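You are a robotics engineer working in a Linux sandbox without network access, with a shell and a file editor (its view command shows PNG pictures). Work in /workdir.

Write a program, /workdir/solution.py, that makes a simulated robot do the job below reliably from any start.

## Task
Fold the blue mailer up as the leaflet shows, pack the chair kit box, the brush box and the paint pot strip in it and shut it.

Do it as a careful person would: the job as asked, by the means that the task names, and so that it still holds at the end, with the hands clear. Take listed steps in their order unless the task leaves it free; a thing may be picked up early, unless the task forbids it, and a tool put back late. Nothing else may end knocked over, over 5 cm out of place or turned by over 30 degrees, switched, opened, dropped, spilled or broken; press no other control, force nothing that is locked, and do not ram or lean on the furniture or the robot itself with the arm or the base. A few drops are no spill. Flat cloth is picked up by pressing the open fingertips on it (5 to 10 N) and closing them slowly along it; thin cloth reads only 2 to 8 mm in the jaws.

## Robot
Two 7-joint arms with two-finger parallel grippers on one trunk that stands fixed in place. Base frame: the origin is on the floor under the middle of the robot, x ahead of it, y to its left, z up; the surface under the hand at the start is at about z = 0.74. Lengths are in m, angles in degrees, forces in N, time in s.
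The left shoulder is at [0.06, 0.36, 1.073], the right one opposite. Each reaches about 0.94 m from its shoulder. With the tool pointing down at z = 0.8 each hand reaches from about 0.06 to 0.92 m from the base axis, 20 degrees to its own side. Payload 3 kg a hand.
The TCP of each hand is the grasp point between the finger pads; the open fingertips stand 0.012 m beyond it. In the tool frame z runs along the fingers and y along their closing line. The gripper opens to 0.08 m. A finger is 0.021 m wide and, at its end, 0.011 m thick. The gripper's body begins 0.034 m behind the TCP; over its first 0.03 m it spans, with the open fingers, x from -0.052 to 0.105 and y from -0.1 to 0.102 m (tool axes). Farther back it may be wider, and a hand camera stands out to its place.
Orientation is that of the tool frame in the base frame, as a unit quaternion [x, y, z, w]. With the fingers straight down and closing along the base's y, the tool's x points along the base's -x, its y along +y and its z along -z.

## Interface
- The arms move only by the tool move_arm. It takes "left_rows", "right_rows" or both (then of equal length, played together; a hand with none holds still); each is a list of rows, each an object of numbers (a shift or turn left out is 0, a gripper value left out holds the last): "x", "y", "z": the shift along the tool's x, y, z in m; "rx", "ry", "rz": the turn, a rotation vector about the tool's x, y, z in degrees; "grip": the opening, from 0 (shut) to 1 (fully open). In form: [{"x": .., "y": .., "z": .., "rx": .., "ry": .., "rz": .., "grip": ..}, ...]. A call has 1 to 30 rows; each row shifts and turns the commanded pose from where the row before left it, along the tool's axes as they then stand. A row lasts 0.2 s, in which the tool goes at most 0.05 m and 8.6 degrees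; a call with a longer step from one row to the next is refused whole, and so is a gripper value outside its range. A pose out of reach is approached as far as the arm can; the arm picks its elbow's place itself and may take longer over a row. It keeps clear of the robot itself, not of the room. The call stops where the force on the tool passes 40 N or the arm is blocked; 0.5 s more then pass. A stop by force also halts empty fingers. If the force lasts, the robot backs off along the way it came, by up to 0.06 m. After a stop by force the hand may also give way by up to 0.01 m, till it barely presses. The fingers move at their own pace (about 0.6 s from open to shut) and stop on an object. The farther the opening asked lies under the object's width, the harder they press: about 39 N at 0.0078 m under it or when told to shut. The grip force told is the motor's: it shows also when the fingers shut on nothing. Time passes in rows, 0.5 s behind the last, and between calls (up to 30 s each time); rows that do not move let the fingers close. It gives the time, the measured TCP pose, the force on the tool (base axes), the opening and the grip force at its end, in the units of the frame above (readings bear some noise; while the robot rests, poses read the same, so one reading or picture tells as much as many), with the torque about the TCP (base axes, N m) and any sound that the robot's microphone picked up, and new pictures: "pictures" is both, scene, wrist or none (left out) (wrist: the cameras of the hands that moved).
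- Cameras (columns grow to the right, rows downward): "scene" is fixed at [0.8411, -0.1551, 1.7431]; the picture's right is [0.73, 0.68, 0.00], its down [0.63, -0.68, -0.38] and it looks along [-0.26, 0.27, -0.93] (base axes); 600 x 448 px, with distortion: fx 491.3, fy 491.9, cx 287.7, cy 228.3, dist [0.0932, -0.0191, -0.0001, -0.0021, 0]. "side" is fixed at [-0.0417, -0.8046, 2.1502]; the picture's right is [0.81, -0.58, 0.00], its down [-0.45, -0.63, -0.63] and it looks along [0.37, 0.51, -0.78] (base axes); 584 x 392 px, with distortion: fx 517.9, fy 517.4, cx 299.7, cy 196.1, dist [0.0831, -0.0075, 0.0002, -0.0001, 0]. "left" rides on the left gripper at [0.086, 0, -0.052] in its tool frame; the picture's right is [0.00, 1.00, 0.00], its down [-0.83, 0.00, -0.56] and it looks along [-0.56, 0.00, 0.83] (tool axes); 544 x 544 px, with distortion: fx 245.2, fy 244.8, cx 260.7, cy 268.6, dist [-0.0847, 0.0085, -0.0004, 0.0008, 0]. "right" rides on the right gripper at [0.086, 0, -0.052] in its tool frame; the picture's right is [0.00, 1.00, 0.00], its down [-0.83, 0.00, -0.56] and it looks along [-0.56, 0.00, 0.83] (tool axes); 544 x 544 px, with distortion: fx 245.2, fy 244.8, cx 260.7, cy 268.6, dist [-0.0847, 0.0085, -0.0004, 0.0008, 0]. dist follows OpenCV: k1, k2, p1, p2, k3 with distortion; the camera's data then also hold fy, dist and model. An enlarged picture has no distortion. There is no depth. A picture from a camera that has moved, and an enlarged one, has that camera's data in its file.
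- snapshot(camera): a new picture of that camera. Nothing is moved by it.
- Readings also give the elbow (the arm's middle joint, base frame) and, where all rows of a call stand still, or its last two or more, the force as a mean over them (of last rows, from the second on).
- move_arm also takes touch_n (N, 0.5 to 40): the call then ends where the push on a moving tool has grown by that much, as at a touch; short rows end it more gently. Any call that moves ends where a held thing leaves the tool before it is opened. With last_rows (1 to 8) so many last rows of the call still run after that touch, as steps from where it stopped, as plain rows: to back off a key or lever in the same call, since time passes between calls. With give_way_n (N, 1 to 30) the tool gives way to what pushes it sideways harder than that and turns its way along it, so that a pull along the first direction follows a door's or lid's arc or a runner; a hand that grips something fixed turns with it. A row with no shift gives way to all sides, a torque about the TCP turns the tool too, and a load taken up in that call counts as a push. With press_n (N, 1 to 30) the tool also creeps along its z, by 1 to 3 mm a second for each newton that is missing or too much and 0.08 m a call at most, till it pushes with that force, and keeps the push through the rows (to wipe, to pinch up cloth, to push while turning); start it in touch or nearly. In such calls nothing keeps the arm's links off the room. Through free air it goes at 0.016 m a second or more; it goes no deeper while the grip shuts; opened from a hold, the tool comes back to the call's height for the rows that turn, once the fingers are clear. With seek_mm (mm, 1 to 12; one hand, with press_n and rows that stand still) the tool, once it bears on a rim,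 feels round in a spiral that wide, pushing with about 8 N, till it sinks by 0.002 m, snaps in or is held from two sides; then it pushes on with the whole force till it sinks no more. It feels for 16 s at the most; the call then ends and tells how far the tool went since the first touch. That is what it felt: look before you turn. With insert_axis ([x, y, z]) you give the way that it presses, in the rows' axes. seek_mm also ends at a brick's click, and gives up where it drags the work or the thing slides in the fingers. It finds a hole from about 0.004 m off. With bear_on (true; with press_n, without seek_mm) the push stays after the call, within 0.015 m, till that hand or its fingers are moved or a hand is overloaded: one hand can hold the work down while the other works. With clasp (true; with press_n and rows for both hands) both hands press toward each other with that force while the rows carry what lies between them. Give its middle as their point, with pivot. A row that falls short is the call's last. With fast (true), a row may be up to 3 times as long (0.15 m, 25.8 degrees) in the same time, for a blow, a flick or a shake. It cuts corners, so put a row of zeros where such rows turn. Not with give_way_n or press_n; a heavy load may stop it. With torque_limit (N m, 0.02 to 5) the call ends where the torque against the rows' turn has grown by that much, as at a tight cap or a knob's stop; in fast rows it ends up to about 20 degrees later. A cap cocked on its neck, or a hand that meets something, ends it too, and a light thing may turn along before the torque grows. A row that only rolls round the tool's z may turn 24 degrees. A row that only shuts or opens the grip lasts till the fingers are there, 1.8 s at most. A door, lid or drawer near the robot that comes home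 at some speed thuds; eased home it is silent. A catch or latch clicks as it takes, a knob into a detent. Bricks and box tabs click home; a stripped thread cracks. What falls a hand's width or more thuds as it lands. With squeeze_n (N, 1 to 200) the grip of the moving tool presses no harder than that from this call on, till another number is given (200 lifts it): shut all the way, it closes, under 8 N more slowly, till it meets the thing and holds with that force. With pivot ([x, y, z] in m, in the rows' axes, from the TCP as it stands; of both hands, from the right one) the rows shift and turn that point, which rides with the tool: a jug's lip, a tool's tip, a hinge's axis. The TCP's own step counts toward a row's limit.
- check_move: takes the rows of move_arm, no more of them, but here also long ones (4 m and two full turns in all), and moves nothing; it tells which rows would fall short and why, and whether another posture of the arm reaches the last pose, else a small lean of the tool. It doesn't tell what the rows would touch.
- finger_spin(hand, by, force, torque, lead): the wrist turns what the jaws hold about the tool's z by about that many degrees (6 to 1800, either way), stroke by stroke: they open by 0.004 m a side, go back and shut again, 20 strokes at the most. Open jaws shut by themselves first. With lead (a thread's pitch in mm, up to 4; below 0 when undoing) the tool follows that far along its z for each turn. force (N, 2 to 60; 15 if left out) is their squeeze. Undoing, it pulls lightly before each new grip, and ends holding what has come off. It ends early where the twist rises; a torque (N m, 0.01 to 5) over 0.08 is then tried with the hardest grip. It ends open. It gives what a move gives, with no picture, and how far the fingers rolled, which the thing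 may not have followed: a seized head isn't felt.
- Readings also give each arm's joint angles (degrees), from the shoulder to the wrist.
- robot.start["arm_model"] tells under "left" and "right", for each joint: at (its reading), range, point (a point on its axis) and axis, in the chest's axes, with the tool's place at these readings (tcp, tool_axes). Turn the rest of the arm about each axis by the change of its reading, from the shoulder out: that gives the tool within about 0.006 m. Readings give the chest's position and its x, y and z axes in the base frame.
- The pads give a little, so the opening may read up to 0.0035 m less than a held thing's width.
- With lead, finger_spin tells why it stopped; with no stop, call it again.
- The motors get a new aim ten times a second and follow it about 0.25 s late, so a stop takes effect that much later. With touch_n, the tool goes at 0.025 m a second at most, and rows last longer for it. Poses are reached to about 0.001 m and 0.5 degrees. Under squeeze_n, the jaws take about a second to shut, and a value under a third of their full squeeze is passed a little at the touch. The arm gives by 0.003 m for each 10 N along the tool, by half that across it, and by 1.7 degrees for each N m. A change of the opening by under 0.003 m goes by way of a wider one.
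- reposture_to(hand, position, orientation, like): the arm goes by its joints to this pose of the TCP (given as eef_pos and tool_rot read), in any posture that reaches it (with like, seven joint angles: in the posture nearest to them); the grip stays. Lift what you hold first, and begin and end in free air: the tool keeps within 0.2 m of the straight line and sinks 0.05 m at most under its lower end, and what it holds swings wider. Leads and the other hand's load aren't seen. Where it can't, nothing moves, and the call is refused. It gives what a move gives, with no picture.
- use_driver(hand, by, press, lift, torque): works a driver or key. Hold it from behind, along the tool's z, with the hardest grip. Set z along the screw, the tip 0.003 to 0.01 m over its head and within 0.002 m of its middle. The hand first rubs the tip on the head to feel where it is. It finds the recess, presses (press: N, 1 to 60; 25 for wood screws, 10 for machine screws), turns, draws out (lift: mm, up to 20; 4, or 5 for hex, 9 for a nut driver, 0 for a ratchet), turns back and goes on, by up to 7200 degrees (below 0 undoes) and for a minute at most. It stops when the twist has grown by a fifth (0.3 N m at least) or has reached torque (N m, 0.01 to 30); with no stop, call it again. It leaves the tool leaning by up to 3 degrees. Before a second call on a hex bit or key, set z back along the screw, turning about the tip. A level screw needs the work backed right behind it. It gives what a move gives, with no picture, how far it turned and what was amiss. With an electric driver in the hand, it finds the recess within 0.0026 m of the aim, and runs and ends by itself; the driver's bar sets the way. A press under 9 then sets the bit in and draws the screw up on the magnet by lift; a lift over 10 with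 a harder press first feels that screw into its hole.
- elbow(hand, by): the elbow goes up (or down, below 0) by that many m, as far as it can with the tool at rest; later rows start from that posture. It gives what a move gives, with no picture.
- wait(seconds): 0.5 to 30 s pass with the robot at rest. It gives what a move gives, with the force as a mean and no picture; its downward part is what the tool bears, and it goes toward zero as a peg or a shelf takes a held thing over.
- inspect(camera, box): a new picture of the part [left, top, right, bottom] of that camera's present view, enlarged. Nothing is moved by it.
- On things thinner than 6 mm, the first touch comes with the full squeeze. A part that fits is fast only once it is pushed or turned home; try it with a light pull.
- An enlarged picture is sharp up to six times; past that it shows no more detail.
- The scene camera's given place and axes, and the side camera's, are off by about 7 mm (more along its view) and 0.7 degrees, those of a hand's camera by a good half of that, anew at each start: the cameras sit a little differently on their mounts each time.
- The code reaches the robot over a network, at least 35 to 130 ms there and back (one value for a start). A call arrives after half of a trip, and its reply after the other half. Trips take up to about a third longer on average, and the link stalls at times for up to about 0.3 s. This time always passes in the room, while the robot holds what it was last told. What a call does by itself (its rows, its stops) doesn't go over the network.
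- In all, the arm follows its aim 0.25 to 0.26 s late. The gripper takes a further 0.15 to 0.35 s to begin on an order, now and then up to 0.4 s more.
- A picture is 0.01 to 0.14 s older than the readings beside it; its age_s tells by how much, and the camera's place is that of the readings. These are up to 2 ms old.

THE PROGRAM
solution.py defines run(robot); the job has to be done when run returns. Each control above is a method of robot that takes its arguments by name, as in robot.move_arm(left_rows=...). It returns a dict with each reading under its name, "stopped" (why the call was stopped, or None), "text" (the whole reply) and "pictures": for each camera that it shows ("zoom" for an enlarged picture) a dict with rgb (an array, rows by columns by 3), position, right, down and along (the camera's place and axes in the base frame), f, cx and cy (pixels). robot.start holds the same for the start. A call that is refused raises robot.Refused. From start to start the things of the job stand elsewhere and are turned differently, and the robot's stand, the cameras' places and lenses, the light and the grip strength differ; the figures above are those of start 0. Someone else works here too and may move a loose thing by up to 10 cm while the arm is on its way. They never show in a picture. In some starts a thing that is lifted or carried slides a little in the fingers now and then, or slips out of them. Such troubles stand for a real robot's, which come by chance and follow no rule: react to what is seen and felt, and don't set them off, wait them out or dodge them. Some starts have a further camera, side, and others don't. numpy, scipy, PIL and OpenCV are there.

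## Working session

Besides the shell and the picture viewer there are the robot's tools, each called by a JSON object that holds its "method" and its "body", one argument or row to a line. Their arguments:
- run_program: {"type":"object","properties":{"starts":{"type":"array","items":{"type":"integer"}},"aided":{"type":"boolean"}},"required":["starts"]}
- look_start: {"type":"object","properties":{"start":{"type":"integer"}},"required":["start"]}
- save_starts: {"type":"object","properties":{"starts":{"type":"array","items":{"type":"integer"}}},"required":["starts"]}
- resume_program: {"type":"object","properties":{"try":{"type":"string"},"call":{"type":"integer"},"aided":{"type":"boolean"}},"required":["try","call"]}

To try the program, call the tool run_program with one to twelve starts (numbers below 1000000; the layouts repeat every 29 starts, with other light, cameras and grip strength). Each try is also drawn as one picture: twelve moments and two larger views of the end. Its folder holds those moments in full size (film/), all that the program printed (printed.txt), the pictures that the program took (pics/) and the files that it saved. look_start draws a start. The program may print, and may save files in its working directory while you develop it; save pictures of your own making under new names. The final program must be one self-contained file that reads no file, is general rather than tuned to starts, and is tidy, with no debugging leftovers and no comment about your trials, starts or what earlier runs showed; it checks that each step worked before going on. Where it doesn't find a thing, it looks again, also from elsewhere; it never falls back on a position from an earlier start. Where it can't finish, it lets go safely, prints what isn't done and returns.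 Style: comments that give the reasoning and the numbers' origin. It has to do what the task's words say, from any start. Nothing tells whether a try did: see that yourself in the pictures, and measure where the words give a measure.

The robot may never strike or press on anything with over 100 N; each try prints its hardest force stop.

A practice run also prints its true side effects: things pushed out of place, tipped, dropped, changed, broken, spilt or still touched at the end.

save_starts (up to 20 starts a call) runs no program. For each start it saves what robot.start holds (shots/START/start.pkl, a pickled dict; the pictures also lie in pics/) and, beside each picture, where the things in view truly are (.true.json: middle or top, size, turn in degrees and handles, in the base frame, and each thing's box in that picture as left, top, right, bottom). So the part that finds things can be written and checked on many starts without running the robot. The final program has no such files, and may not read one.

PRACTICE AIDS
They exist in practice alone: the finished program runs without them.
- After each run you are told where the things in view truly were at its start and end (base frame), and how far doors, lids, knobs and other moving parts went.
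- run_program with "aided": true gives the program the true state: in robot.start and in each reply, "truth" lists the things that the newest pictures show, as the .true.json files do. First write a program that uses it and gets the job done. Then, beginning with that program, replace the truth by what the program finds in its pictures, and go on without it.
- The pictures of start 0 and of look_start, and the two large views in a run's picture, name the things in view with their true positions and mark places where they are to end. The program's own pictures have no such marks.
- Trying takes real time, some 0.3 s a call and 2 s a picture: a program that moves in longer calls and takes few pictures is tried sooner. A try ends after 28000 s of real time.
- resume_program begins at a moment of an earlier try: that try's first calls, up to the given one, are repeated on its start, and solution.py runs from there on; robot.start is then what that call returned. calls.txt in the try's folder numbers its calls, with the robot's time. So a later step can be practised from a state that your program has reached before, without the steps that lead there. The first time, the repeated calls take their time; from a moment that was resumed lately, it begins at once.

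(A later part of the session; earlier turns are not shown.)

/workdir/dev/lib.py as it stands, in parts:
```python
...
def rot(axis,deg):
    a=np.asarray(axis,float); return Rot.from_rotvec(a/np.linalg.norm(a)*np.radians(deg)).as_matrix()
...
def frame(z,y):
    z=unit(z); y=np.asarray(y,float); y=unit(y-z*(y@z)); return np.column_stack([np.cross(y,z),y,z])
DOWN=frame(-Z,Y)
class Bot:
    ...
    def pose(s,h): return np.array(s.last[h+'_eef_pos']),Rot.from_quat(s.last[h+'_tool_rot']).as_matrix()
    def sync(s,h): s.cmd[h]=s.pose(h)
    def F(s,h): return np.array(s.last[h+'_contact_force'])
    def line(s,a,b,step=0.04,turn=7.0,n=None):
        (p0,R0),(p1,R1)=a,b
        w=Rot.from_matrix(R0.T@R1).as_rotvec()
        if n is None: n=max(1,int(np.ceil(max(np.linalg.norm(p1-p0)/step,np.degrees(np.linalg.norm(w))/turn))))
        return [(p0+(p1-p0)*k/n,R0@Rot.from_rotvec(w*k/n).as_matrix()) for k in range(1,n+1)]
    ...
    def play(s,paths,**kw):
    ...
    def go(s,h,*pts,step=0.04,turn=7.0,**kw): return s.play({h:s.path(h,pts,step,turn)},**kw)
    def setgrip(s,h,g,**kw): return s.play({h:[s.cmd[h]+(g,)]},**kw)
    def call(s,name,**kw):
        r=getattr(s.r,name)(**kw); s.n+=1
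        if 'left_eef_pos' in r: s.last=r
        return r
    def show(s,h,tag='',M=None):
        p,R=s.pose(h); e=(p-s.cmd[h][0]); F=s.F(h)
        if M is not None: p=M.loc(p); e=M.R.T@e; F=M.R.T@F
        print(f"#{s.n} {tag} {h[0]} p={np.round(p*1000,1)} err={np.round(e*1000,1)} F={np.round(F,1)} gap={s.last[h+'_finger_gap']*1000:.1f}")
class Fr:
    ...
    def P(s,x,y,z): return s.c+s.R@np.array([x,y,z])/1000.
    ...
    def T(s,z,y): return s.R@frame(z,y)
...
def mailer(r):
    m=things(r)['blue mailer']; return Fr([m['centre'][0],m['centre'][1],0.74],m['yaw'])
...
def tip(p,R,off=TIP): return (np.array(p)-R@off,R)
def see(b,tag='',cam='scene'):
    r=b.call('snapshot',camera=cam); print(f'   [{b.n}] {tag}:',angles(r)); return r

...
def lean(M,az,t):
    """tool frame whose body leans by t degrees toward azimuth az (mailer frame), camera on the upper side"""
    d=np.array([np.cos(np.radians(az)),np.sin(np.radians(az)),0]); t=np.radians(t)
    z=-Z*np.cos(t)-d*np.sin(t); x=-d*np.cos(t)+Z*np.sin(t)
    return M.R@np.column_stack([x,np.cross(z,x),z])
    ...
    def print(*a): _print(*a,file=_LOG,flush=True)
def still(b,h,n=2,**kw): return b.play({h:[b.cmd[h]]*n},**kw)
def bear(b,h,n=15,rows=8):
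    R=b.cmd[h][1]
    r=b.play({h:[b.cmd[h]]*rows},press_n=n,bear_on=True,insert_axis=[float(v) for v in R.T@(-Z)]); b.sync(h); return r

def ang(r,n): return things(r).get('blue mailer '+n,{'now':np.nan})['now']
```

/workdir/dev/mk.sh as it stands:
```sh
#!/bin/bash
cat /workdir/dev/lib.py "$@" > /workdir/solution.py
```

```bash
cd /workdir; cat >> dev/lib.py <<'E'
def drag_to(b,h,c,yaw,n=5,depth=-1,gain=1.9):
    for k in range(n):
        M=mailer(see(b,'drag'))
        d=np.array(c)-M.c[:2]; da=(yaw-M.yaw+180)%360-180
        if np.linalg.norm(d)<0.005 and abs(da)<4: return M
        R0=M.R@frame(-Z,-Y); R1=rot(Z,da*gain)@R0
        d=d*gain; d*=min(1,0.08/np.linalg.norm(d)); s=M.P(0,0,depth)-np.append(d,0)/4*0
        b.go(h,tip(s+0.04*Z,R0)+(1,)); b.go(h,tip(s+0.009*Z,R0),step=0.02); b.go(h,tip(s,R0),step=0.003)
        q=s+np.append(d,0)
        b.go(h,tip(q,R1),step=0.01,turn=3); b.go(h,tip(q+0.03*Z,R1),tip(q+(0.03,-0.15,0.08),R1))
    return mailer(see(b))
E
cat > dev/e9.py <<'E'
def run(robot):
    b=Bot(robot); M=mailer(robot.start); h='right'
    b.go('left',((0.5,0.45,1.05),DOWN))
    M=drag_to(b,h,(0.515,0.05),-90); x=45
    RL=lean(M,150,25)
    b.go('left',tip(M.P(-50,10,80),RL)+(0,)); b.go('left',tip(M.P(-50,10,12),RL),step=0.02); bear(b,'left',15); b.show('left','pin',M)
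    def Rt(t): return M.R@rot(X,-t)@frame(-Z,-Y)
    def at(th,rad,a=None):
        t=np.radians(th); return (M.P(x,-51.5-rad*np.cos(t),1.5+rad*np.sin(t)),Rt((th if a is None else a)-90))
    p,R=at(0,56,35)
    b.go(h,(p+np.array([-0.03,0,0.08]),R,0.7),(p+np.array([-0.03,0,0.0]),R),step=0.02); b.go(h,(p,R),step=0.01); b.show(h,'round',M); see(b)
    b.go(h,at(20,56,35),step=0.005); b.show(h,'20',M); see(b)
    b.play({h:[(q[0],q[1],0.7*(1-k/11)) for k,q in enumerate(b.line(b.cmd[h],at(40,56),n=12))]},squeeze_n=30); still(b,h,3); b.show(h,'pinch',M); r=see(b)
    if b.last[h+'_finger_gap']<0.001: return
    p,R=b.cmd['left']; b.go('left',(p+0.05*Z,R),((0.6,0.45,1.0),DOWN))
    a=40
    for target in (60,90,110,120,130):
        for t in np.arange(a+10,target+1,10):
            b.go(h,at(t,56),turn=4); still(b,h,10); T=np.array(b.last[h+'_torque'])+np.cross(b.pose(h)[0]-M.P(0,-51.5,1.5),b.F(h)); b.show(h,f'to {t} T={np.round(M.R.T@T,2)}',M)
        see(b,'held')
        b.setgrip(h,1); p,R=b.cmd[h]; b.go(h,(p-0.04*R[:,2],R)); r=see(b,'free')
        b.call('wait',seconds=10); r=see(b,'10 s')
        if target==130: break
        M=mailer(r); th=ang(r,'front wall'); a=max(th,45)
        if not th>10: return
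        p,R=at(th,58,a)
        b.go(h,(p-0.04*R[:,2],R,0.5),step=0.02); b.go(h,(p,R),step=0.01)
        b.play({h:[(q[0],q[1],0) for q in b.line(b.cmd[h],at(a,56),n=4)]}); still(b,h,3); b.show(h,'pinch',M)
        a=10*(a//10)
    b.call('wait',seconds=30); r=see(b,'40 s')
E
dev/mk.sh dev/e9.py
```

```text
(no output)
```

{"method": "run_program", "body": {
  "starts": [25],
  "aided": true
}}

```text
start 25: the program ran to its end; ended at 275 s after 134 calls; force stops 0; side effects: none; picture: runs/019_start25/film.png
truly, at the start (base frame, m): blue mailer middle [0.596, 0.073, 0.741], turned -99.0 degrees; chair kit box middle [0.525, -0.408, 0.76], turned -6.0 degrees; blue mailer inside top [0.6, 0.073, 0.743], turned -99.0 degrees; brush box middle [0.534, -0.324, 0.76], turned -6.0 degrees; paint pot strip middle [0.542, -0.249, 0.76], turned -6.0 degrees; blue mailer left back ear middle [0.694, 0.167, 0.741], turned to 0.0 degrees (shut 90.0, open 0.0); blue mailer left outer wall middle [0.614, 0.194, 0.741], turned to -0.0 degrees (shut 90.0, open 0.0); blue mailer back wall middle [0.68, 0.061, 0.741], turned to -0.0 degrees (shut 90.0, open 0.0); blue mailer left wall top middle [0.619, 0.231, 0.741], turned to -0.0 degrees (shut 90.0, open 0.0); blue mailer left front ear middle [0.529, 0.192, 0.741], turned to -0.0 degrees (shut 90.0, open 0.0); blue mailer left inner wall middle [0.625, 0.266, 0.741], turned to -0.0 degrees (shut 90.0, open 0.0); blue mailer left lid wing middle [0.777, 0.149, 0.741], turned to 0.0 degrees (shut 90.0, open 0.0); blue mailer front wall middle [0.512, 0.086, 0.741], turned to 0.0 degrees (shut 90.0, open 0.0); blue mailer lid middle [0.762, 0.048, 0.741], turned to -0.0 degrees (shut 90.0, open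 0.0); blue mailer right back ear middle [0.662, -0.045, 0.741], turned to 0.0 degrees (shut 90.0, open 0.0); blue mailer right outer wall middle [0.578, -0.047, 0.741], turned to -0.0 degrees (shut 90.0, open 0.0)
truly, at the end (base frame, m): blue mailer middle [0.62, 0.05, 0.742], turned -83.0 degrees; chair kit box middle [0.525, -0.408, 0.76], turned -6.0 degrees; blue mailer inside top [0.624, 0.051, 0.743], turned -83.0 degrees; brush box middle [0.534, -0.324, 0.76], turned -6.0 degrees; paint pot strip middle [0.542, -0.249, 0.76], turned -6.0 degrees; blue mailer front wall middle [0.56, 0.043, 0.774], turned to 74.9 degrees (shut 90.0, open 0.0); blue mailer right front ear middle [0.574, -0.064, 0.773], turned to 0.1 degrees (shut 90.0, open 0.0); blue mailer right outer wall middle [0.635, -0.071, 0.742], turned to 0.0 degrees (shut 90.0, open 0.0); blue mailer back wall middle [0.704, 0.061, 0.742], turned to 0.1 degrees (shut 90.0, open 0.0); blue mailer right back ear middle [0.716, -0.046, 0.742], turned to 0.9 degrees (shut 90.0, open 0.0); blue mailer right wall top middle [0.64, -0.107, 0.742], turned to -0.0 degrees (shut 90.0, open 0.0); blue mailer right inner wall middle [0.644, -0.143, 0.742], turned to -0.0 degrees (shut 90.0, open 0.0); blue mailer left front ear middle [0.547, 0.15, 0.773], turned to 0.2 degrees (shut 90.0, open 0.0); blue mailer left outer wall middle [0.605, 0.172, 0.742], turned to -0.0 degrees (shut 90.0, open 0.0); blue mailer left back ear middle [0.689, 0.168, 0.742], turned to 0.1 degrees (shut 90.0, open 0.0); blue mailer lid middle [0.787, 0.071, 0.742], turned to -0.0 degrees (shut 90.0, open 0.0)
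truly, parts that move: blue mailer left back ear turns from 90 (shut) to 0 (open) degrees: 0 at the start, 0 to 0.1 on the way, 0.1 at the end; blue mailer left outer wall turns from 90 (shut) to 0 (open) degrees: -0 at the start, -0 to 0.1 on the way, -0 at the end; blue mailer back wall turns from 90 (shut) to 0 (open) degrees: -0 at the start, -0 to 0.7 on the way, 0.1 at the end; blue mailer left wall top turns from 90 (shut) to 0 (open) degrees: -0 at the start, -0 to -0 on the way, 0 at the end; blue mailer left front ear turns from 90 (shut) to 0 (open) degrees: -0 at the start, -0 to 0.2 on the way, 0.2 at the end; blue mailer left inner wall turns from 90 (shut) to 0 (open) degrees: -0 at the start, -0 to -0 on the way, 0 at the end; blue mailer left lid wing turns from 90 (shut) to 0 (open) degrees: 0 at the start, 0 to 0.1 on the way, 0.1 at the end; blue mailer front wall turns from 90 (shut) to 0 (open) degrees: 0 at the start, -0.1 to 129.5 on the way, 74.9 at the end
```

```bash
cd /workdir; dev/lg
```

```text
/workdir/runs/019_start25
   [2] drag: | [0.596, 0.073, 0.741] yaw -99.0 tilt 0
   [8] drag: | [0.551, 0.058, 0.741] yaw -94.0 tilt 0
   [14] drag: | [0.521, 0.051, 0.742] yaw -93.0 tilt 0
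   [20] drag: | [0.517, 0.05, 0.742] yaw -92.0 tilt 0
#23 pin l p=[-54.9  14.4  18.3] err=[0. 0. 0.] F=[-1.7 -4.2 13.7] gap=0.0
#25 round r p=[  45.  -108.4    2.3] err=[ 0.  -0.9  0.8] F=[ 0.  -0.3 -0.5] gap=55.9
   [26] : | [0.518, 0.05, 0.741] yaw -92.0 tilt 0
#27 20 r p=[  44.7 -105.4   20.6] err=[-0.3 -1.3 -0.1] F=[ 0.5  0.6 -0.2] gap=55.9
   [28] : | [0.518, 0.05, 0.741] yaw -92.0 tilt 0
#30 pinch r p=[ 44.2 -95.   38.2] err=[-0.8 -0.6  0.7] F=[-0.3 -3.3  3.7] gap=3.5
   [31] : FW=35 | [0.523, 0.049, 0.741] yaw -89.0 tilt 0
#34 to 50 T=[ 0.17 -0.32 -0.02] r p=[ 44.5 -87.3  46.1] err=[-0.5  0.2  1.7] F=[-0.6 -0.5  3.5] gap=3.6
#36 to 60 T=[ 0.21 -0.51 -0.02] r p=[ 44.2 -79.5  52.6] err=[-0.8 -0.   2.6] F=[-0.2 -0.9  5.1] gap=3.6
   [37] held: FW=52 RBE=1 ROW=1 | [0.527, 0.047, 0.743] yaw -90.0 tilt 1
   [40] free: FW=26 RBE=1 | [0.543, 0.047, 0.742] yaw -90.0 tilt 0
   [42] 10 s: FW=26 RBE=1 | [0.543, 0.047, 0.742] yaw -90.0 tilt 0
#46 pinch r p=[ 43.8 -91.4  41.8] err=[-1.2 -0.3  0.7] F=[-0.7 -0.6  1.9] gap=2.6
#48 to 50 T=[0.14 0.08 0.1 ] r p=[ 44.7 -87.6  45.1] err=[-0.3 -0.1  0.7] F=[-0.2 -1.2  3.2] gap=2.7
#50 to 60 T=[ 0.17 -0.32 -0.16] r p=[ 44.5 -79.7  51.4] err=[-0.5 -0.2  1.4] F=[ 0.4 -1.   3.7] gap=2.7
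#52 to 70 T=[ 0.24 -0.33 -0.11] r p=[ 43.9 -70.7  56.1] err=[-1.1 -0.   2. ] F=[-0.5 -1.3  3.3] gap=2.6
#54 to 80 T=[ 0.21 -0.51 -0.06] r p=[ 44.5 -60.9  59.1] err=[-0.5  0.3  2.5] F=[ 0.4 -0.8  6.7] gap=2.7
#56 to 90 T=[0.15 0.1  0.11] r p=[ 44.9 -50.6  60.5] err=[-0.1  0.9  3. ] F=[1.2 0.2 5.2] gap=2.6
   [57] held: FW=88 RBE=1 | [0.546, 0.046, 0.741] yaw -90.0 tilt 0
   [60] free: FW=48 RBE=1 | [0.567, 0.046, 0.742] yaw -88.0 tilt 0
   [62] 10 s: FW=48 RBE=1 | [0.567, 0.046, 0.742] yaw -88.0 tilt 0
#66 pinch r p=[ 44.5 -88.8  44.8] err=[-0.5 -0.2  1.4] F=[-0.6 -0.6  2.5] gap=2.5
#68 to 50.0 T=[ 0.04 -0.27 -0.13] r p=[ 44.4 -87.5  45.6] err=[-0.6 -0.   1.2] F=[ 0.2 -0.8  3.2] gap=2.5
#70 to 60.0 T=[ 0.06 -0.34 -0.12] r p=[ 44.6 -79.8  51.4] err=[-0.4 -0.3  1.4] F=[-0.1 -1.   3.8] gap=2.5
#72 to 70.0 T=[ 0.07 -0.42 -0.02] r p=[ 43.5 -69.9  56.1] err=[-1.5  0.8  2. ] F=[-1.5 -0.3  5.4] gap=2.5
#74 to 80.0 T=[ 0.12 -0.26  0.04] r p=[ 44.  -60.4  58.7] err=[-1.   0.9  2.1] F=[-0.6 -0.1  4.8] gap=2.5
#76 to 90.0 T=[0.16 0.12 0.06] r p=[ 44.2 -49.8  59.9] err=[-0.8  1.7  2.4] F=[ 0.5 -0.4  3.5] gap=2.5
#78 to 100.0 T=[ 0.17 -0.54  0.18] r p=[ 44.4 -39.7  59.3] err=[-0.6  2.1  2.7] F=[-1.3  0.6  7.8] gap=2.5
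#80 to 110.0 T=[ 0.19 -0.31  0.14] r p=[ 44.  -30.3  56.9] err=[-1.   2.1  2.8] F=[0.1 1.3 6.2] gap=2.5
   [81] held: FW=109 RBE=1 | [0.569, 0.046, 0.741] yaw -88.0 tilt 0
   [84] free: FW=62 RBE=1 | [0.593, 0.049, 0.742] yaw -86.0 tilt 0
   [86] 10 s: FW=62 RBE=1 | [0.593, 0.049, 0.742] yaw -86.0 tilt 0
#90 pinch r p=[ 44.5 -78.6  52.1] err=[-0.5 -0.4  1.4] F=[0.  0.1 2.4] gap=2.6
#92 to 70.0 T=[ 0.04 -0.2   0.02] r p=[ 44.6 -70.3  55.5] err=[-0.4  0.4  1.4] F=[-1.2  0.1  1.6] gap=2.6
#94 to 80.0 T=[ 0.07 -0.34  0.03] r p=[ 45.  -60.7  58.2] err=[-0.   0.5  1.6] F=[-1.   0.3  3.5] gap=2.6
#96 to 90.0 T=[ 0.1  -0.26 -0.01] r p=[ 44.8 -50.3  59.4] err=[-0.2  1.2  1.9] F=[-0.7 -0.9  2.2] gap=2.6
#98 to 100.0 T=[ 0.11 -0.28  0.05] r p=[ 45.  -40.6  58.6] err=[-0.   1.1  2. ] F=[0.7 0.1 3.2] gap=2.6
#100 to 110.0 T=[ 0.19 -0.39  0.1 ] r p=[ 44.8 -31.2  56.1] err=[-0.2  1.1  2. ] F=[1.3 0.  5.4] gap=2.6
#102 to 120.0 T=[ 0.15 -0.17 -0.01] r p=[ 45.3 -21.9  51.5] err=[0.3 1.6 1.5] F=[-0.3  0.3  5.1] gap=2.6
   [103] held: FW=120 RBE=1 | [0.594, 0.048, 0.741] yaw -86.0 tilt 0
   [106] free: FW=69 RBE=1 | [0.616, 0.051, 0.741] yaw -83.0 tilt 0
   [108] 10 s: FW=69 RBE=1 | [0.616, 0.051, 0.741] yaw -83.0 tilt 0
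#112 pinch r p=[ 44.9 -71.2  55.4] err=[-0.1  0.5  1.7] F=[ 0.7 -1.8  2.6] gap=2.7
#114 to 70.0 T=[ 0.   -0.3  -0.01] r p=[ 44.3 -69.7  55.8] err=[-0.7  0.9  1.7] F=[-0.9 -0.2  2.9] gap=2.7
#116 to 80.0 T=[ 0.03 -0.3  -0.02] r p=[ 44.8 -60.3  58.5] err=[-0.2  0.9  1.9] F=[-0.3  0.3  3.7] gap=2.7
#118 to 90.0 T=[ 0.12 -0.43 -0.13] r p=[ 44.7 -50.2  59.6] err=[-0.3  1.3  2.1] F=[ 1.2 -1.1  5.1] gap=2.7
#120 to 100.0 T=[ 0.03  0.   -0.02] r p=[ 44.7 -40.   58.7] err=[-0.3  1.7  2.1] F=[ 1.8 -0.1  5. ] gap=2.7
#122 to 110.0 T=[ 0.1  -0.23  0.01] r p=[ 45.6 -31.   56.2] err=[0.6 1.4 2.1] F=[0.8 0.5 4.1] gap=2.7
#124 to 120.0 T=[ 0.13 -0.14  0.02] r p=[ 45.6 -21.6  52. ] err=[0.6 1.9 2. ] F=[0.7 1.3 5.2] gap=2.7
#126 to 130.0 T=[ 0.07 -0.07  0.01] r p=[ 45.8 -13.2  46.4] err=[0.8 2.3 2. ] F=[1.3 1.1 2.5] gap=2.7
   [127] held: FW=130 RBE=1 | [0.618, 0.05, 0.741] yaw -83.0 tilt 0
  SHORT right [-0.0146 -0.0014 -0.0165] right hand out of reach, approached as far as the arm can: row 1 (row 1: the arm is stretched; short by 0.004 m and 0.0 degrees)
   [130] free: FW=75 RBE=1 | [0.62, 0.05, 0.742] yaw -83.0 tilt 0
   [132] 10 s: FW=75 RBE=1 | [0.62, 0.05, 0.742] yaw -83.0 tilt 0
   [134] 40 s: FW=75 RBE=1 | [0.62, 0.05, 0.742] yaw -83.0 tilt 0
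```

```bash
cd /workdir
cat > dev/e10.py <<'E'
def run(robot):
    b=Bot(robot); M=mailer(robot.start); h='right'
    b.go('left',((0.5,0.45,1.05),DOWN))
    M=drag_to(b,h,(0.497,0.05),-90); x=55
    RL=lean(M,135,45)
    b.go('left',tip(M.P(-50,10,80),RL)+(0,)); b.go('left',tip(M.P(-50,10,18),RL),step=0.02); bear(b,'left',28); b.show('left','pin',M)
    def Rt(t): return M.R@rot(X,-t)@frame(-Z,-Y)
    def at(th,rad,a=None):
        t=np.radians(th); return (M.P(x,-51.5-rad*np.cos(t),1.5+rad*np.sin(t)),Rt((th if a is None else a)-90))
    def fork():
        p,R=at(-8,56,35)
        b.go(h,(p+np.array([-0.03,0,0.09]),R,0.9),(p+np.array([-0.03,0,0.0]),R),step=0.02); b.go(h,(p,R),step=0.01)
        b.go(h,at(20,56,35),step=0.005)
        b.play({h:[(q[0],q[1],0.9*(1-k/11)) for k,q in enumerate(b.line(b.cmd[h],at(40,56),n=12))]}); still(b,h,3); b.show(h,'pinch',M); r=see(b)
    a=[40]
    def fold(t):
        b.play({h:[at(u,56) for u in np.linspace(a[0],t,int(abs(t-a[0])/5)+2)[1:]]}); a[0]=t
        still(b,h,10); T=np.array(b.last[h+'_torque'])+np.cross(b.pose(h)[0]-M.P(0,-51.5,1.5),b.F(h)); b.show(h,f'to {t} T={np.round(M.R.T@T,2)}',M); see(b,'held')
    def free():
        b.setgrip(h,1); still(b,h,2); see(b,'free'); b.setgrip(h,0)
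    fork(); fold(110); fold(80); free()
    for t in (50,40,30): fold(t); free()
    b.setgrip(h,1); p,R=b.cmd[h]; b.go(h,(p-0.05*R[:,2],R),(p-0.05*R[:,2]+0.08*Z,R)); see(b,'free')
    R=lean(M,-90,30)
    for t in (10,-10,-30,-55):
        pts=[tip(M.P(x,-51.5-55*np.cos(u)+8*np.sin(u),1.5+55*np.sin(u)+7*np.cos(u)),R) for u in np.radians(np.arange(70,t-1,-5))]
        b.go(h,(pts[0][0]+0.03*Z,R,0)); b.go(h,pts[0]); b.play({h:pts[1:]}); still(b,h,6); b.show(h,f'push {t}',M); see(b,'held')
        b.play({h:pts[::-1]}); see(b,'free')
    b.go(h,(b.cmd[h][0]+0.04*Z,R))
    M=mailer(see(b)); a[0]=40
    fork(); fold(90); fold(60); free()
E
dev/mk.sh dev/e10.py
```

```text
(no output)
```

{"method": "run_program", "body": {
  "starts": [25],
  "aided": true
}}

```text
start 25: the program ran to its end; ended at 173 s after 109 calls; force stops 0; side effects: mailer is still touched; mailer front is still touched; picture: runs/020_start25/film.png
truly, at the start (base frame, m): blue mailer middle [0.596, 0.073, 0.741], turned -99.0 degrees; chair kit box middle [0.525, -0.408, 0.76], turned -6.0 degrees; blue mailer inside top [0.6, 0.073, 0.743], turned -99.0 degrees; brush box middle [0.534, -0.324, 0.76], turned -6.0 degrees; paint pot strip middle [0.542, -0.249, 0.76], turned -6.0 degrees; blue mailer left back ear middle [0.694, 0.167, 0.741], turned to 0.0 degrees (shut 90.0, open 0.0); blue mailer left outer wall middle [0.614, 0.194, 0.741], turned to -0.0 degrees (shut 90.0, open 0.0); blue mailer back wall middle [0.68, 0.061, 0.741], turned to -0.0 degrees (shut 90.0, open 0.0); blue mailer left wall top middle [0.619, 0.231, 0.741], turned to -0.0 degrees (shut 90.0, open 0.0); blue mailer left front ear middle [0.529, 0.192, 0.741], turned to -0.0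 degrees (shut 90.0, open 0.0); blue mailer left inner wall middle [0.625, 0.266, 0.741], turned to -0.0 degrees (shut 90.0, open 0.0); blue mailer left lid wing middle [0.777, 0.149, 0.741], turned to 0.0 degrees (shut 90.0, open 0.0); blue mailer front wall middle [0.512, 0.086, 0.741], turned to 0.0 degrees (shut 90.0, open 0.0); blue mailer lid middle [0.762, 0.048, 0.741], turned to -0.0 degrees (shut 90.0, open 0.0); blue mailer right back ear middle [0.662, -0.045, 0.741], turned to 0.0 degrees (shut 90.0, open 0.0); blue mailer right outer wall middle [0.578, -0.047, 0.741], turned to -0.0 degrees (shut 90.0, open 0.0)
truly, at the end (base frame, m): blue mailer middle [0.503, 0.048, 0.741], turned -89.0 degrees; chair kit box middle [0.525, -0.408, 0.76], turned -6.0 degrees; blue mailer inside top [0.507, 0.048, 0.743], turned -89.0 degrees; brush box middle [0.534, -0.324, 0.76], turned -6.0 degrees; paint pot strip middle [0.542, -0.249, 0.76], turned -6.0 degrees; blue mailer right front ear middle [0.437, -0.061, 0.769], turned to 0.6 degrees (shut 90.0, open 0.0); blue mailer front wall middle [0.434, 0.046, 0.77], turned to 58.3 degrees (shut 90.0, open 0.0); blue mailer left outer wall middle [0.501, 0.17, 0.742], turned to 0.7 degrees (shut 90.0, open 0.0); blue mailer left back ear middle [0.584, 0.157, 0.742], turned to 0.9 degrees (shut 90.0, open 0.0); blue mailer back wall middle [0.588, 0.049, 0.742], turned to 0.1 degrees (shut 90.0, open 0.0); blue mailer left front ear middle [0.433, 0.154, 0.769], turned to 0.7 degrees (shut 90.0, open 0.0); blue mailer left wall top middle [0.5, 0.207, 0.742], turned to -0.0 degrees (shut 90.0, open 0.0); blue mailer right outer wall middle [0.505, -0.074, 0.742], turned to 0.2 degrees (shut 90.0, open 0.0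); blue mailer left inner wall middle [0.499, 0.242, 0.743], turned to -0.0 degrees (shut 90.0, open 0.0); blue mailer right wall top middle [0.506, -0.111, 0.742], turned to -0.0 degrees (shut 90.0, open 0.0); blue mailer left lid wing middle [0.669, 0.152, 0.742], turned to 0.8 degrees (shut 90.0, open 0.0)
truly, parts that move: blue mailer left back ear turns from 90 (shut) to 0 (open) degrees: 0 at the start, 0 to 0.9 on the way, 0.9 at the end; blue mailer left outer wall turns from 90 (shut) to 0 (open) degrees: -0 at the start, -0 to 1.5 on the way, 0.7 at the end; blue mailer back wall turns from 90 (shut) to 0 (open) degrees: -0 at the start, -0 to 2.3 on the way, 0.1 at the end; blue mailer left wall top turns from 90 (shut) to 0 (open) degrees: -0 at the start, -0 to -0 on the way, -0 at the end; blue mailer left front ear turns from 90 (shut) to 0 (open) degrees: -0 at the start, -0 to 0.7 on the way, 0.7 at the end; blue mailer left inner wall turns from 90 (shut) to 0 (open) degrees: -0 at the start, -0 to -0 on the way, -0 at the end; blue mailer left lid wing turns from 90 (shut) to 0 (open) degrees: 0 at the start, 0 to 0.8 on the way, 0.8 at the end; blue mailer front wall turns from 90 (shut) to 0 (open) degrees: 0 at the start, -52.6 to 105 on the way, 58.3 at the end
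```

```bash
cd /workdir; dev/lg
```

```text
/workdir/runs/020_start25
   [2] drag: | [0.596, 0.073, 0.741] yaw -99.0 tilt 0
   [8] drag: | [0.555, 0.062, 0.742] yaw -94.0 tilt 0
   [14] drag: | [0.519, 0.055, 0.742] yaw -92.0 tilt 0
   [20] drag: FW=-1 | [0.498, 0.05, 0.742] yaw -91.0 tilt 0
#23 pin l p=[-57.8  18.5  18.2] err=[0. 0. 0.] F=[-3.5 -9.4 29.7] gap=0.0
#28 pinch r p=[ 55.1 -94.9  38.4] err=[ 0.1 -0.5  0.9] F=[ 2.  -2.1  2.4] gap=3.1
   [29] : FW=36 | [0.504, 0.048, 0.741] yaw -89.0 tilt 0
#31 to 110 T=[ 0.23 -0.83  0.84] r p=[ 51.9 -27.5  62.7] err=[-3.1  4.8  8.6] F=[-4.1  6.2 14.4] gap=3.3
   [32] held: FW=105 | [0.504, 0.048, 0.741] yaw -89.0 tilt 0
#34 to 80 T=[ 0.16 -0.83  0.45] r p=[ 53.1 -59.9  62.6] err=[-1.9  1.3  6. ] F=[-2.9  1.   9.7] gap=3.1
   [35] held: FW=75 | [0.504, 0.048, 0.741] yaw -89.0 tilt 0
   [38] free: FW=57 | [0.504, 0.048, 0.741] yaw -89.0 tilt 0
#41 to 50 T=[ 0.09 -0.86  0.01] r p=[ 53.9 -87.6  47. ] err=[-1.1 -0.1  2.6] F=[ 0.4 -2.4  8.3] gap=3.1
   [42] held: FW=46 | [0.504, 0.048, 0.741] yaw -89.0 tilt 0
   [45] free: FW=48 | [0.504, 0.048, 0.741] yaw -89.0 tilt 0
#48 to 40 T=[ 0.02 -0.35  0.42] r p=[ 54.2 -94.9  39.1] err=[-0.8 -0.5  1.6] F=[-1.2  1.4  4.4] gap=3.0
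   [49] held: FW=36 | [0.504, 0.048, 0.741] yaw -89.0 tilt 0
   [52] free: FW=44 | [0.504, 0.048, 0.741] yaw -89.0 tilt 0
#55 to 30 T=[ 0.01 -0.5   0.11] r p=[  54.7 -100.1   30.5] err=[-0.3 -0.1  1. ] F=[-2.4  0.2  4.2] gap=2.8
   [56] held: FW=27 | [0.504, 0.048, 0.741] yaw -89.0 tilt 0
   [59] free: FW=43 | [0.504, 0.048, 0.741] yaw -89.0 tilt 0
   [63] free: FW=43 | [0.504, 0.048, 0.741] yaw -89.0 tilt 0
#67 push 10 r p=[  54.7 -110.5   27.5] err=[-0.3 -0.2 -0.8] F=[-0.9 -1.4  1.4] gap=0.3
   [68] held: FW=10 | [0.504, 0.048, 0.741] yaw -89.0 tilt 0
   [70] free: FW=61 | [0.504, 0.048, 0.741] yaw -89.0 tilt 0
#74 push -10 r p=[  54.7 -113.6    9.7] err=[-0.3 -0.5  0.5] F=[-2.7 -1.6  2.4] gap=0.3
   [75] held: FW=-5 | [0.504, 0.048, 0.742] yaw -89.0 tilt 0
   [77] free: FW=12 | [0.504, 0.048, 0.741] yaw -89.0 tilt 0
#81 push -30 r p=[  54.7 -110.4   -8.8] err=[-0.3 -1.2  0.7] F=[-0.1 -1.   2.7] gap=0.3
   [82] held: BW=1 FW=-24 LOW=1 RFE=1 | [0.503, 0.048, 0.743] yaw -89.0 tilt 1
   [84] free: LOW=1 RFE=1 | [0.504, 0.048, 0.741] yaw -89.0 tilt 0
#88 push -55 r p=[ 54.8 -97.8 -27.6] err=[-0.2 -2.2  1.5] F=[ 0.6 -4.1  3.1] gap=0.3
   [89] held: BW=2 FW=-53 LBE=1 LFE=1 LLW=1 LOW=2 RFE=1 | [0.5, 0.047, 0.745] yaw -89.0 tilt 2
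   [91] free: LBE=1 LFE=1 LLW=1 LOW=1 RFE=1 | [0.503, 0.047, 0.741] yaw -89.0 tilt 0
   [93] : LBE=1 LFE=1 LLW=1 LOW=1 RFE=1 | [0.503, 0.047, 0.741] yaw -89.0 tilt 0
#98 pinch r p=[ 55.3 -94.9  36.8] err=[ 0.3 -0.5 -0.7] F=[ 2.4 -0.6 -0.1] gap=2.7
   [99] : FW=39 LBE=1 LFE=1 LLW=1 LOW=1 RFE=1 | [0.503, 0.048, 0.741] yaw -89.0 tilt 0
#101 to 90 T=[ 0.18 -0.43 -0.17] r p=[ 54.6 -52.5  57.8] err=[-0.4 -1.   0.3] F=[-3.1 -1.3  1.5] gap=2.7
   [102] held: FW=89 LBE=1 LFE=1 LOW=1 RFE=1 | [0.503, 0.048, 0.741] yaw -89.0 tilt 0
#104 to 60 T=[0.02 0.17 0.22] r p=[ 54.4 -80.7  50.1] err=[-0.6 -1.2  0.1] F=[1.5 1.7 0.6] gap=2.7
   [105] held: FW=59 LBE=1 LFE=1 LLW=1 LOW=1 RFE=1 | [0.503, 0.048, 0.741] yaw -89.0 tilt 0
   [108] free: FW=41 LBE=1 LFE=1 LLW=1 LOW=1 RFE=1 | [0.503, 0.048, 0.741] yaw -89.0 tilt 0
```

```bash
cd /workdir; python3 - <<'E'
import pickle,numpy as np
s=pickle.load(open('shots/25/start.pkl','rb'))
print(s.keys()); 
import json
m=s['arm_model']['left']
print({k:(v if k!='joints' else None) for k,v in m.items()})
for j in m.get('joints',[]): print(j)
print([ (j['range']) for j in s['arm_model']['right'].get('joints',[])])
print(s['text'][-900:])
E
grep -n "touch_n" dev/e[2-4].py | head -8
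```

```text
dict_keys(['stopped', 'text', 'time', 'left_eef_pos', 'left_tool_rot', 'left_contact_force', 'left_torque', 'left_finger_gap', 'left_grasp_force', 'left_joint angles', 'left_elbow', 'right_eef_pos', 'right_tool_rot', 'right_contact_force', 'right_torque', 'right_finger_gap', 'right_grasp_force', 'right_joint angles', 'right_elbow', 'chest position', 'chest axes', 'pictures', 'arm_model'])
{'at': [15.61, 15.63, 5.61, 106.24, -1.78, 58.2, 21.94], 'range': [[-164.0, 164.0], [-99.0, 99.0], [-164.0, 164.0], [6.0, 174.0], [-164.0, 164.0], [-33.0, 179.0], [-209.0, 119.0]], 'point': [[0.06, 0.36, 0.0], [0.06, 0.36, 0.0], [0.142, 0.3371, 0.3043], [0.216, 0.3081, 0.2822], [0.56, 0.1722, 0.15], [0.56, 0.1722, 0.15], [0.6416, 0.1393, 0.043]], 'axis': [[0.0, 0.0, -1.0], [0.269, 0.9631, 0.0], [-0.2595, 0.0725, -0.963], [0.3584, 0.9332, -0.0263], [-0.7884, 0.3176, 0.5268], [0.3737, 0.9275, 0.0001], [-0.0001, 0.0, 1.0]], 'slides': [False, False, False, False, False, False, False], 'tcp': [0.6416, 0.1393, -0.057], 'tool_axes': [[-1.0, 0.0, -0.0001], [0.0, 1.0, 0.0], [0.0001, 0.0, -1.0]]}
[]
time: 0.0
left_eef_pos: [0.6415, 0.1392, 1.0159]
left_tool_rot: [0.0, 1.0, 0.0, 0.0]
left_contact_force: [0.6, -0.5, -0.1]
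left_torque: [0.04, -0.01, 0.02]
left_finger_gap: 0.0801
left_grasp_force: 0.1
left_joint angles: [15.6, 15.6, 5.6, 106.2, -1.8, 58.2, 21.9]
left_elbow: [0.2143, 0.3087, 1.3543]
right_eef_pos: [0.4311, -0.3027, 1.0779]
right_tool_rot: [0.0, 1.0, 0.0, 0.0]
right_contact_force: [0.3, 0.0, -0.3]
right_torque: [0.02, 0.01, 0.03]
right_finger_gap: 0.0799
right_grasp_force: 0.1
right_joint angles: [3.8, -31.1, 4.6, 148.1, 2.7, 63.0, 6.5]
right_elbow: [-0.0348, -0.3582, 1.3876]
chest position: [-0.0, -0.0002, 1.073]
chest axes: [[1.0, 0.0, 0.0], [0.0, 1.0, 0.0], [0.0, 0.0, 1.0]]
dev/e2.py:11:        r=b.go('right',tip(M.P(40,-125,-5),RR,off),step=0.001,touch_n=3)
```

```bash
cd /workdir; cat dev/e1.py | head -40; cat > dev/e11.py <<'E'
def run(robot):
    b=Bot(robot); M=mailer(robot.start); h='right'
    b.go('left',((0.5,0.45,1.05),DOWN))
    M=drag_to(b,h,(0.49,0.05),-90); x=0
    def pin():
        RL=lean(M,90,30)
        b.go('left',tip(M.P(-20,30,120),RL)+(0.8,)); b.go('left',tip(M.P(-20,30,16),RL),step=0.02); bear(b,'left',25); b.show('left','pin',M)
    def unpin():
        p,R=b.cmd['left']; b.go('left',(p+0.12*Z,R),((0.6,0.45,1.0),DOWN))
    def Rt(t): return M.R@rot(X,-t)@frame(-Z,-Y)
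    def at(th,rad,a=None):
        t=np.radians(th); return (M.P(30,-51.5-rad*np.cos(t),1.5+rad*np.sin(t)),Rt((th if a is None else a)-90))
    def fork():
        p,R=at(-8,56,35)
        b.go(h,(p+np.array([-0.03,0,0.09]),R,0.9),(p+np.array([-0.03,0,0.0]),R),step=0.02); b.go(h,(p,R),step=0.01)
        b.go(h,at(20,56,35),step=0.005)
        b.play({h:[(q[0],q[1],0.9*(1-k/11)) for k,q in enumerate(b.line(b.cmd[h],at(40,56),n=12))]}); still(b,h,3); b.show(h,'pinch',M); r=see(b)
    a=[40]
    def fold(t,look=True):
        b.play({h:[at(u,56) for u in np.linspace(a[0],t,int(abs(t-a[0])/5)+2)[1:]]}); a[0]=t
        if look: still(b,h,10); T=np.array(b.last[h+'_torque'])+np.cross(b.pose(h)[0]-M.P(0,-51.5,1.5),b.F(h)); b.show(h,f'to {t} T={np.round(M.R.T@T,2)}',M); see(b,'held')
    def free():
        b.setgrip(h,1); still(b,h,2); see(b,'free'); b.setgrip(h,0)
    pin(); fork(); unpin(); fold(128); fold(74); pin(); free()
    for t in (60,50,40,30): fold(t); free()
    b.setgrip(h,1); p,R=b.cmd[h]; b.go(h,(p-0.05*R[:,2],R),(p-0.05*R[:,2]+0.08*Z,R)); see(b,'free')
    R=M.R@frame(rot(X,35)@-Z,-Y)
    for t in (15,0,-20,-45):
        pts=[tip(M.P(30,-51.5-57*np.cos(u)+5*np.sin(u),1.5+57*np.sin(u)+5*np.cos(u)),R) for u in np.radians(np.arange(65,t-1,-5))]
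        b.go(h,(pts[0][0]+0.04*Z,R,0)); b.go(h,pts[0]); b.play({h:pts[1:]}); still(b,h,6); b.show(h,f'push {t}',M); see(b,'held')
        b.play({h:pts[::-1]}); see(b,'free')
    b.go(h,(b.cmd[h][0]+0.04*Z,R))
    M=mailer(see(b)); a[0]=40
    fork(); unpin(); fold(90); fold(50,False); free()
    b.setgrip(h,1); p,R=b.cmd[h]; b.go(h,(p-0.05*R[:,2],R),(p-0.05*R[:,2]+0.1*Z,R)); b.go(h,((0.5,-0.35,1.0),DOWN))
    # hull probe
    h='left'; b.go(h,((0.66,0.40,0.95),DOWN,0))
    for pol,az in ((60,180),(60,165),(60,150),(60,135),(60,120),(60,105),(75,150),(40,135),(50,15),(50,30),(50,45),(50,60),(50,75)):
        n=np.array([np.sin(np.radians(pol))*np.cos(np.radians(az)),np.sin(np.radians(pol))*np.sin(np.radians(az)),np.cos(np.radians(pol))])
        # turn the tool from DOWN so that n points down, then yaw so that the body leans toward the robot
        R=DOWN@rot(np.cross(n,Z),pol); zz=R[:,2]; R=rot(Z,-np.degrees(np.arctan2(zz[1],zz[0]))-20)@R
        C=np.array([[sx,sy,-34] for sx in(-55,108) for sy in(-104,104)]+[[0,0,16]])
        C=C[(C[:,0]<100)|(np.abs(C[:,1])<1)].tolist()+[[108,40,-34],[108,-40,-34],[55,104,-34],[55,-104,-34]]
        top=(np.array(C)@n).max()/1000
        P=np.array([0.72,0.33,0.74])
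        try:
            b.call('reposture_to',hand=h,position=list(P+0.2*Z),orientation=list(Rot.from_matrix(R).as_quat())); b.sync(h)
        except Exception as e: print('refused',pol,az); continue
        b.go(h,(P+(top+0.02)*Z,R)); r=b.go(h,(P+0.014*Z,R),step=0.004,touch_n=3)
        p,R2=b.pose(h); print('hull',pol,az,'n',np.round(R2.T@-Z,3),'h',round((p[2]-0.74)*1000,1),'top',round(top*1000))
        b.go(h,(P+0.2*Z,R))
E
dev/mk.sh dev/e11.py
```

```text
def run(robot):
    b=Bot(robot); M=mailer(robot.start); print(type(robot.start['truth']), angles(robot.start))
    pics=[]
    for (x,y) in [(0,0),(0,170)]:
        p,R=cam_pose(M.P(x,y,300),M.P(x,y,0),Y)
        b.go('left',(p,R)); b.show('left')
        pic=b.call('snapshot',camera='left')['pictures']['left']; pics.append(pic)
        for (u,v) in ([(-170,0),(-90,-80),(-90,60),(0,-80),(90,-80),(90,60),(170,0)] if y==0 else [(-90,170),(90,170),(-50,240),(50,240)]):
            c=project(pic,M.P(u,v,3)); 
            pics.append(b.call('inspect',camera='left',box=[int(c[0]-60),int(c[1]-60),int(c[0]+60),int(c[1]+60)])['pictures']['zoom'])
    pickle.dump(pics,open('geo.pkl','wb'))
    # look at the other hand
    b.go('left',((0.55,0.3,1.0),DOWN))
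    b.go('right',((0.55,-0.1,1.0),DOWN))
    hp=[]
    for g,Rr in [(1,DOWN),(1,rot(Z,90)@DOWN),(0,rot(Z,90)@DOWN)]:
        b.go('right',((0.55,-0.1,1.0),Rr,g)); b.setgrip('right',g)
        p,R=cam_pose(np.array([0.55,0.25,1.03]),np.array([0.55,-0.1,1.03]),X)
        b.go('left',(p,R)); b.show('left')
        pic=b.call('snapshot',camera='left')['pictures']['left']; c=project(pic,[0.55,-0.1,1.03])
        hp.append((b.call('inspect',camera='left',box=[int(c[0]-45),int(c[1]-45),int(c[0]+45),int(c[1]+45)])['pictures']['zoom'],b.pose('right')))
        hp.append((b.call('inspect',camera='left',box=[int(c[0]-110),int(c[1]-160),int(c[0]+110),int(c[1]+60)])['pictures']['zoom'],b.pose('right')))
    pickle.dump(hp,open('hand.pkl','wb'))
```

{"method": "run_program", "body": {
  "starts": [25],
  "aided": true
}}

```text
start 25: the program crashed; ended at 44 s after 27 calls; force stops 1, the hardest at 40 N; side effects: mailer is still touched; mailer front is still touched; picture: runs/021_start25/film.png
truly, at the start (base frame, m): blue mailer middle [0.596, 0.073, 0.741], turned -99.0 degrees; chair kit box middle [0.525, -0.408, 0.76], turned -6.0 degrees; blue mailer inside top [0.6, 0.073, 0.743], turned -99.0 degrees; brush box middle [0.534, -0.324, 0.76], turned -6.0 degrees; paint pot strip middle [0.542, -0.249, 0.76], turned -6.0 degrees; blue mailer left back ear middle [0.694, 0.167, 0.741], turned to 0.0 degrees (shut 90.0, open 0.0); blue mailer left outer wall middle [0.614, 0.194, 0.741], turned to -0.0 degrees (shut 90.0, open 0.0); blue mailer back wall middle [0.68, 0.061, 0.741], turned to -0.0 degrees (shut 90.0, open 0.0); blue mailer left wall top middle [0.619, 0.231, 0.741], turned to -0.0 degrees (shut 90.0, open 0.0); blue mailer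 left front ear middle [0.529, 0.192, 0.741], turned to -0.0 degrees (shut 90.0, open 0.0); blue mailer left inner wall middle [0.625, 0.266, 0.741], turned to -0.0 degrees (shut 90.0, open 0.0); blue mailer left lid wing middle [0.777, 0.149, 0.741], turned to 0.0 degrees (shut 90.0, open 0.0); blue mailer front wall middle [0.512, 0.086, 0.741], turned to 0.0 degrees (shut 90.0, open 0.0); blue mailer lid middle [0.762, 0.048, 0.741], turned to -0.0 degrees (shut 90.0, open 0.0); blue mailer right back ear middle [0.662, -0.045, 0.741], turned to 0.0 degrees (shut 90.0, open 0.0); blue mailer right outer wall middle [0.578, -0.047, 0.741], turned to -0.0 degrees (shut 90.0, open 0.0)
truly, at the end (base frame, m): blue mailer middle [0.494, 0.051, 0.744], turned -90.0 degrees; chair kit box middle [0.525, -0.408, 0.76], turned -6.0 degrees; blue mailer inside top [0.498, 0.051, 0.745], turned -90.0 degrees; brush box middle [0.534, -0.324, 0.76], turned -6.0 degrees; paint pot strip middle [0.542, -0.249, 0.76], turned -6.0 degrees; blue mailer front wall middle [0.409, 0.051, 0.749], turned to 2.3 degrees (shut 90.0, open 0.0); blue mailer back wall middle [0.579, 0.051, 0.742], turned to 2.5 degrees (shut 90.0, open 0.0); blue mailer right front ear middle [0.411, -0.057, 0.749], turned to 0.1 degrees (shut 90.0, open 0.0); blue mailer left back ear middle [0.577, 0.159, 0.742], turned to 0.3 degrees (shut 90.0, open 0.0); blue mailer left outer wall middle [0.493, 0.173, 0.744], turned to 0.2 degrees (shut 90.0, open 0.0); blue mailer lid middle [0.662, 0.051, 0.742], turned to 0.2 degrees (shut 90.0, open 0.0); blue mailer right back ear middle [0.577, -0.057, 0.742], turned to 0.2 degrees (shut 90.0, open 0.0); blue mailer left front ear middle [0.41, 0.158, 0.749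], turned to 0.2 degrees (shut 90.0, open 0.0); blue mailer left wall top middle [0.493, 0.21, 0.744], turned to 0.0 degrees (shut 90.0, open 0.0); blue mailer right outer wall middle [0.494, -0.071, 0.744], turned to 0.1 degrees (shut 90.0, open 0.0); blue mailer left lid wing middle [0.661, 0.153, 0.742], turned to 0.1 degrees (shut 90.0, open 0.0)
truly, parts that move: blue mailer left back ear turns from 90 (shut) to 0 (open) degrees: 0 at the start, 0 to 0.3 on the way, 0.3 at the end; blue mailer left outer wall turns from 90 (shut) to 0 (open) degrees: -0 at the start, -0 to 0.2 on the way, 0.2 at the end; blue mailer back wall turns from 90 (shut) to 0 (open) degrees: -0 at the start, -0 to 2.5 on the way, 2.5 at the end; blue mailer left wall top turns from 90 (shut) to 0 (open) degrees: -0 at the start, -0 to -0 on the way, 0 at the end; blue mailer left front ear turns from 90 (shut) to 0 (open) degrees: -0 at the start, -0 to 0.2 on the way, 0.2 at the end; blue mailer left inner wall turns from 90 (shut) to 0 (open) degrees: -0 at the start, -0 to -0 on the way, -0 at the end; blue mailer left lid wing turns from 90 (shut) to 0 (open) degrees: 0 at the start, 0 to 0.1 on the way, 0.1 at the end; blue mailer front wall turns from 90 (shut) to 0 (open) degrees: 0 at the start, -2.9 to 2.3 on the way, 2.3 at the end
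Traceback (most recent call last):
  File "solution.py", line 154, in run
    pin(); fork(); unpin(); fold(128); fold(74); pin(); free()
           ~~~~^^
  File "solution.py", line 147, in fork
    b.play({h:[(q[0],q[1],0.9*(1-k/11)) for k,q in enumerate(b.line(b.cmd[h],at(40,56),n=12))]}); still(b,h,3); b.show(h,'pinch',M); r=see(b)
    ~~~~~~^^^^^^^^^^^^^^^^^^^^^^^^^^^^^^^^^^^^^^^^^^^^^^^^^^^^^^^^^^^^^^^^^^^^^^^^^^^^^^^^^^^^^^
  File "solution.py", line 45, in play
    if 'passed its limit' in s.last['stopped']: raise RuntimeError('force stop')
                                                ^^^^^^^^^^^^^^^^^^^^^^^^^^^^^^^^
RuntimeError: force stop
```

```bash
cd /workdir; dev/lg | sed -E 's/ [A-Z]+=-?1\b//g' | grep -v stopped
```

```text
/workdir/runs/021_start25
   [2] drag: | [0.596, 0.073, 0.741] yaw -99.0 tilt 0
   [8] drag: | [0.556, 0.064, 0.742] yaw -94.0 tilt 0
   [14] drag: | [0.52, 0.056, 0.742] yaw -92.0 tilt 0
   [20] drag: FW=-2 | [0.49, 0.052, 0.742] yaw -90.0 tilt 0
#23 pin l p=[-20.4  37.8  17.9] err=[0. 0. 0.] F=[-7.  -9.  25.5] gap=64.1
```

```bash
cd /workdir; python3 - <<'E'
s=open('dev/e11.py').read()
s=s.replace("RL=lean(M,90,30)","RL=lean(M,110,40)").replace("M.P(-20,30,120),RL)+(0.8,)","M.P(-60,32,120),RL)+(0,)").replace("M.P(-20,30,16)","M.P(-60,32,18)").replace("M.P(30,","M.P(60,")
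s=s.replace("(0.49,0.05)","(0.493,0.05)")
open('dev/e11.py','w').write(s)
E
dev/mk.sh dev/e11.py
```

```text
(no output)
```

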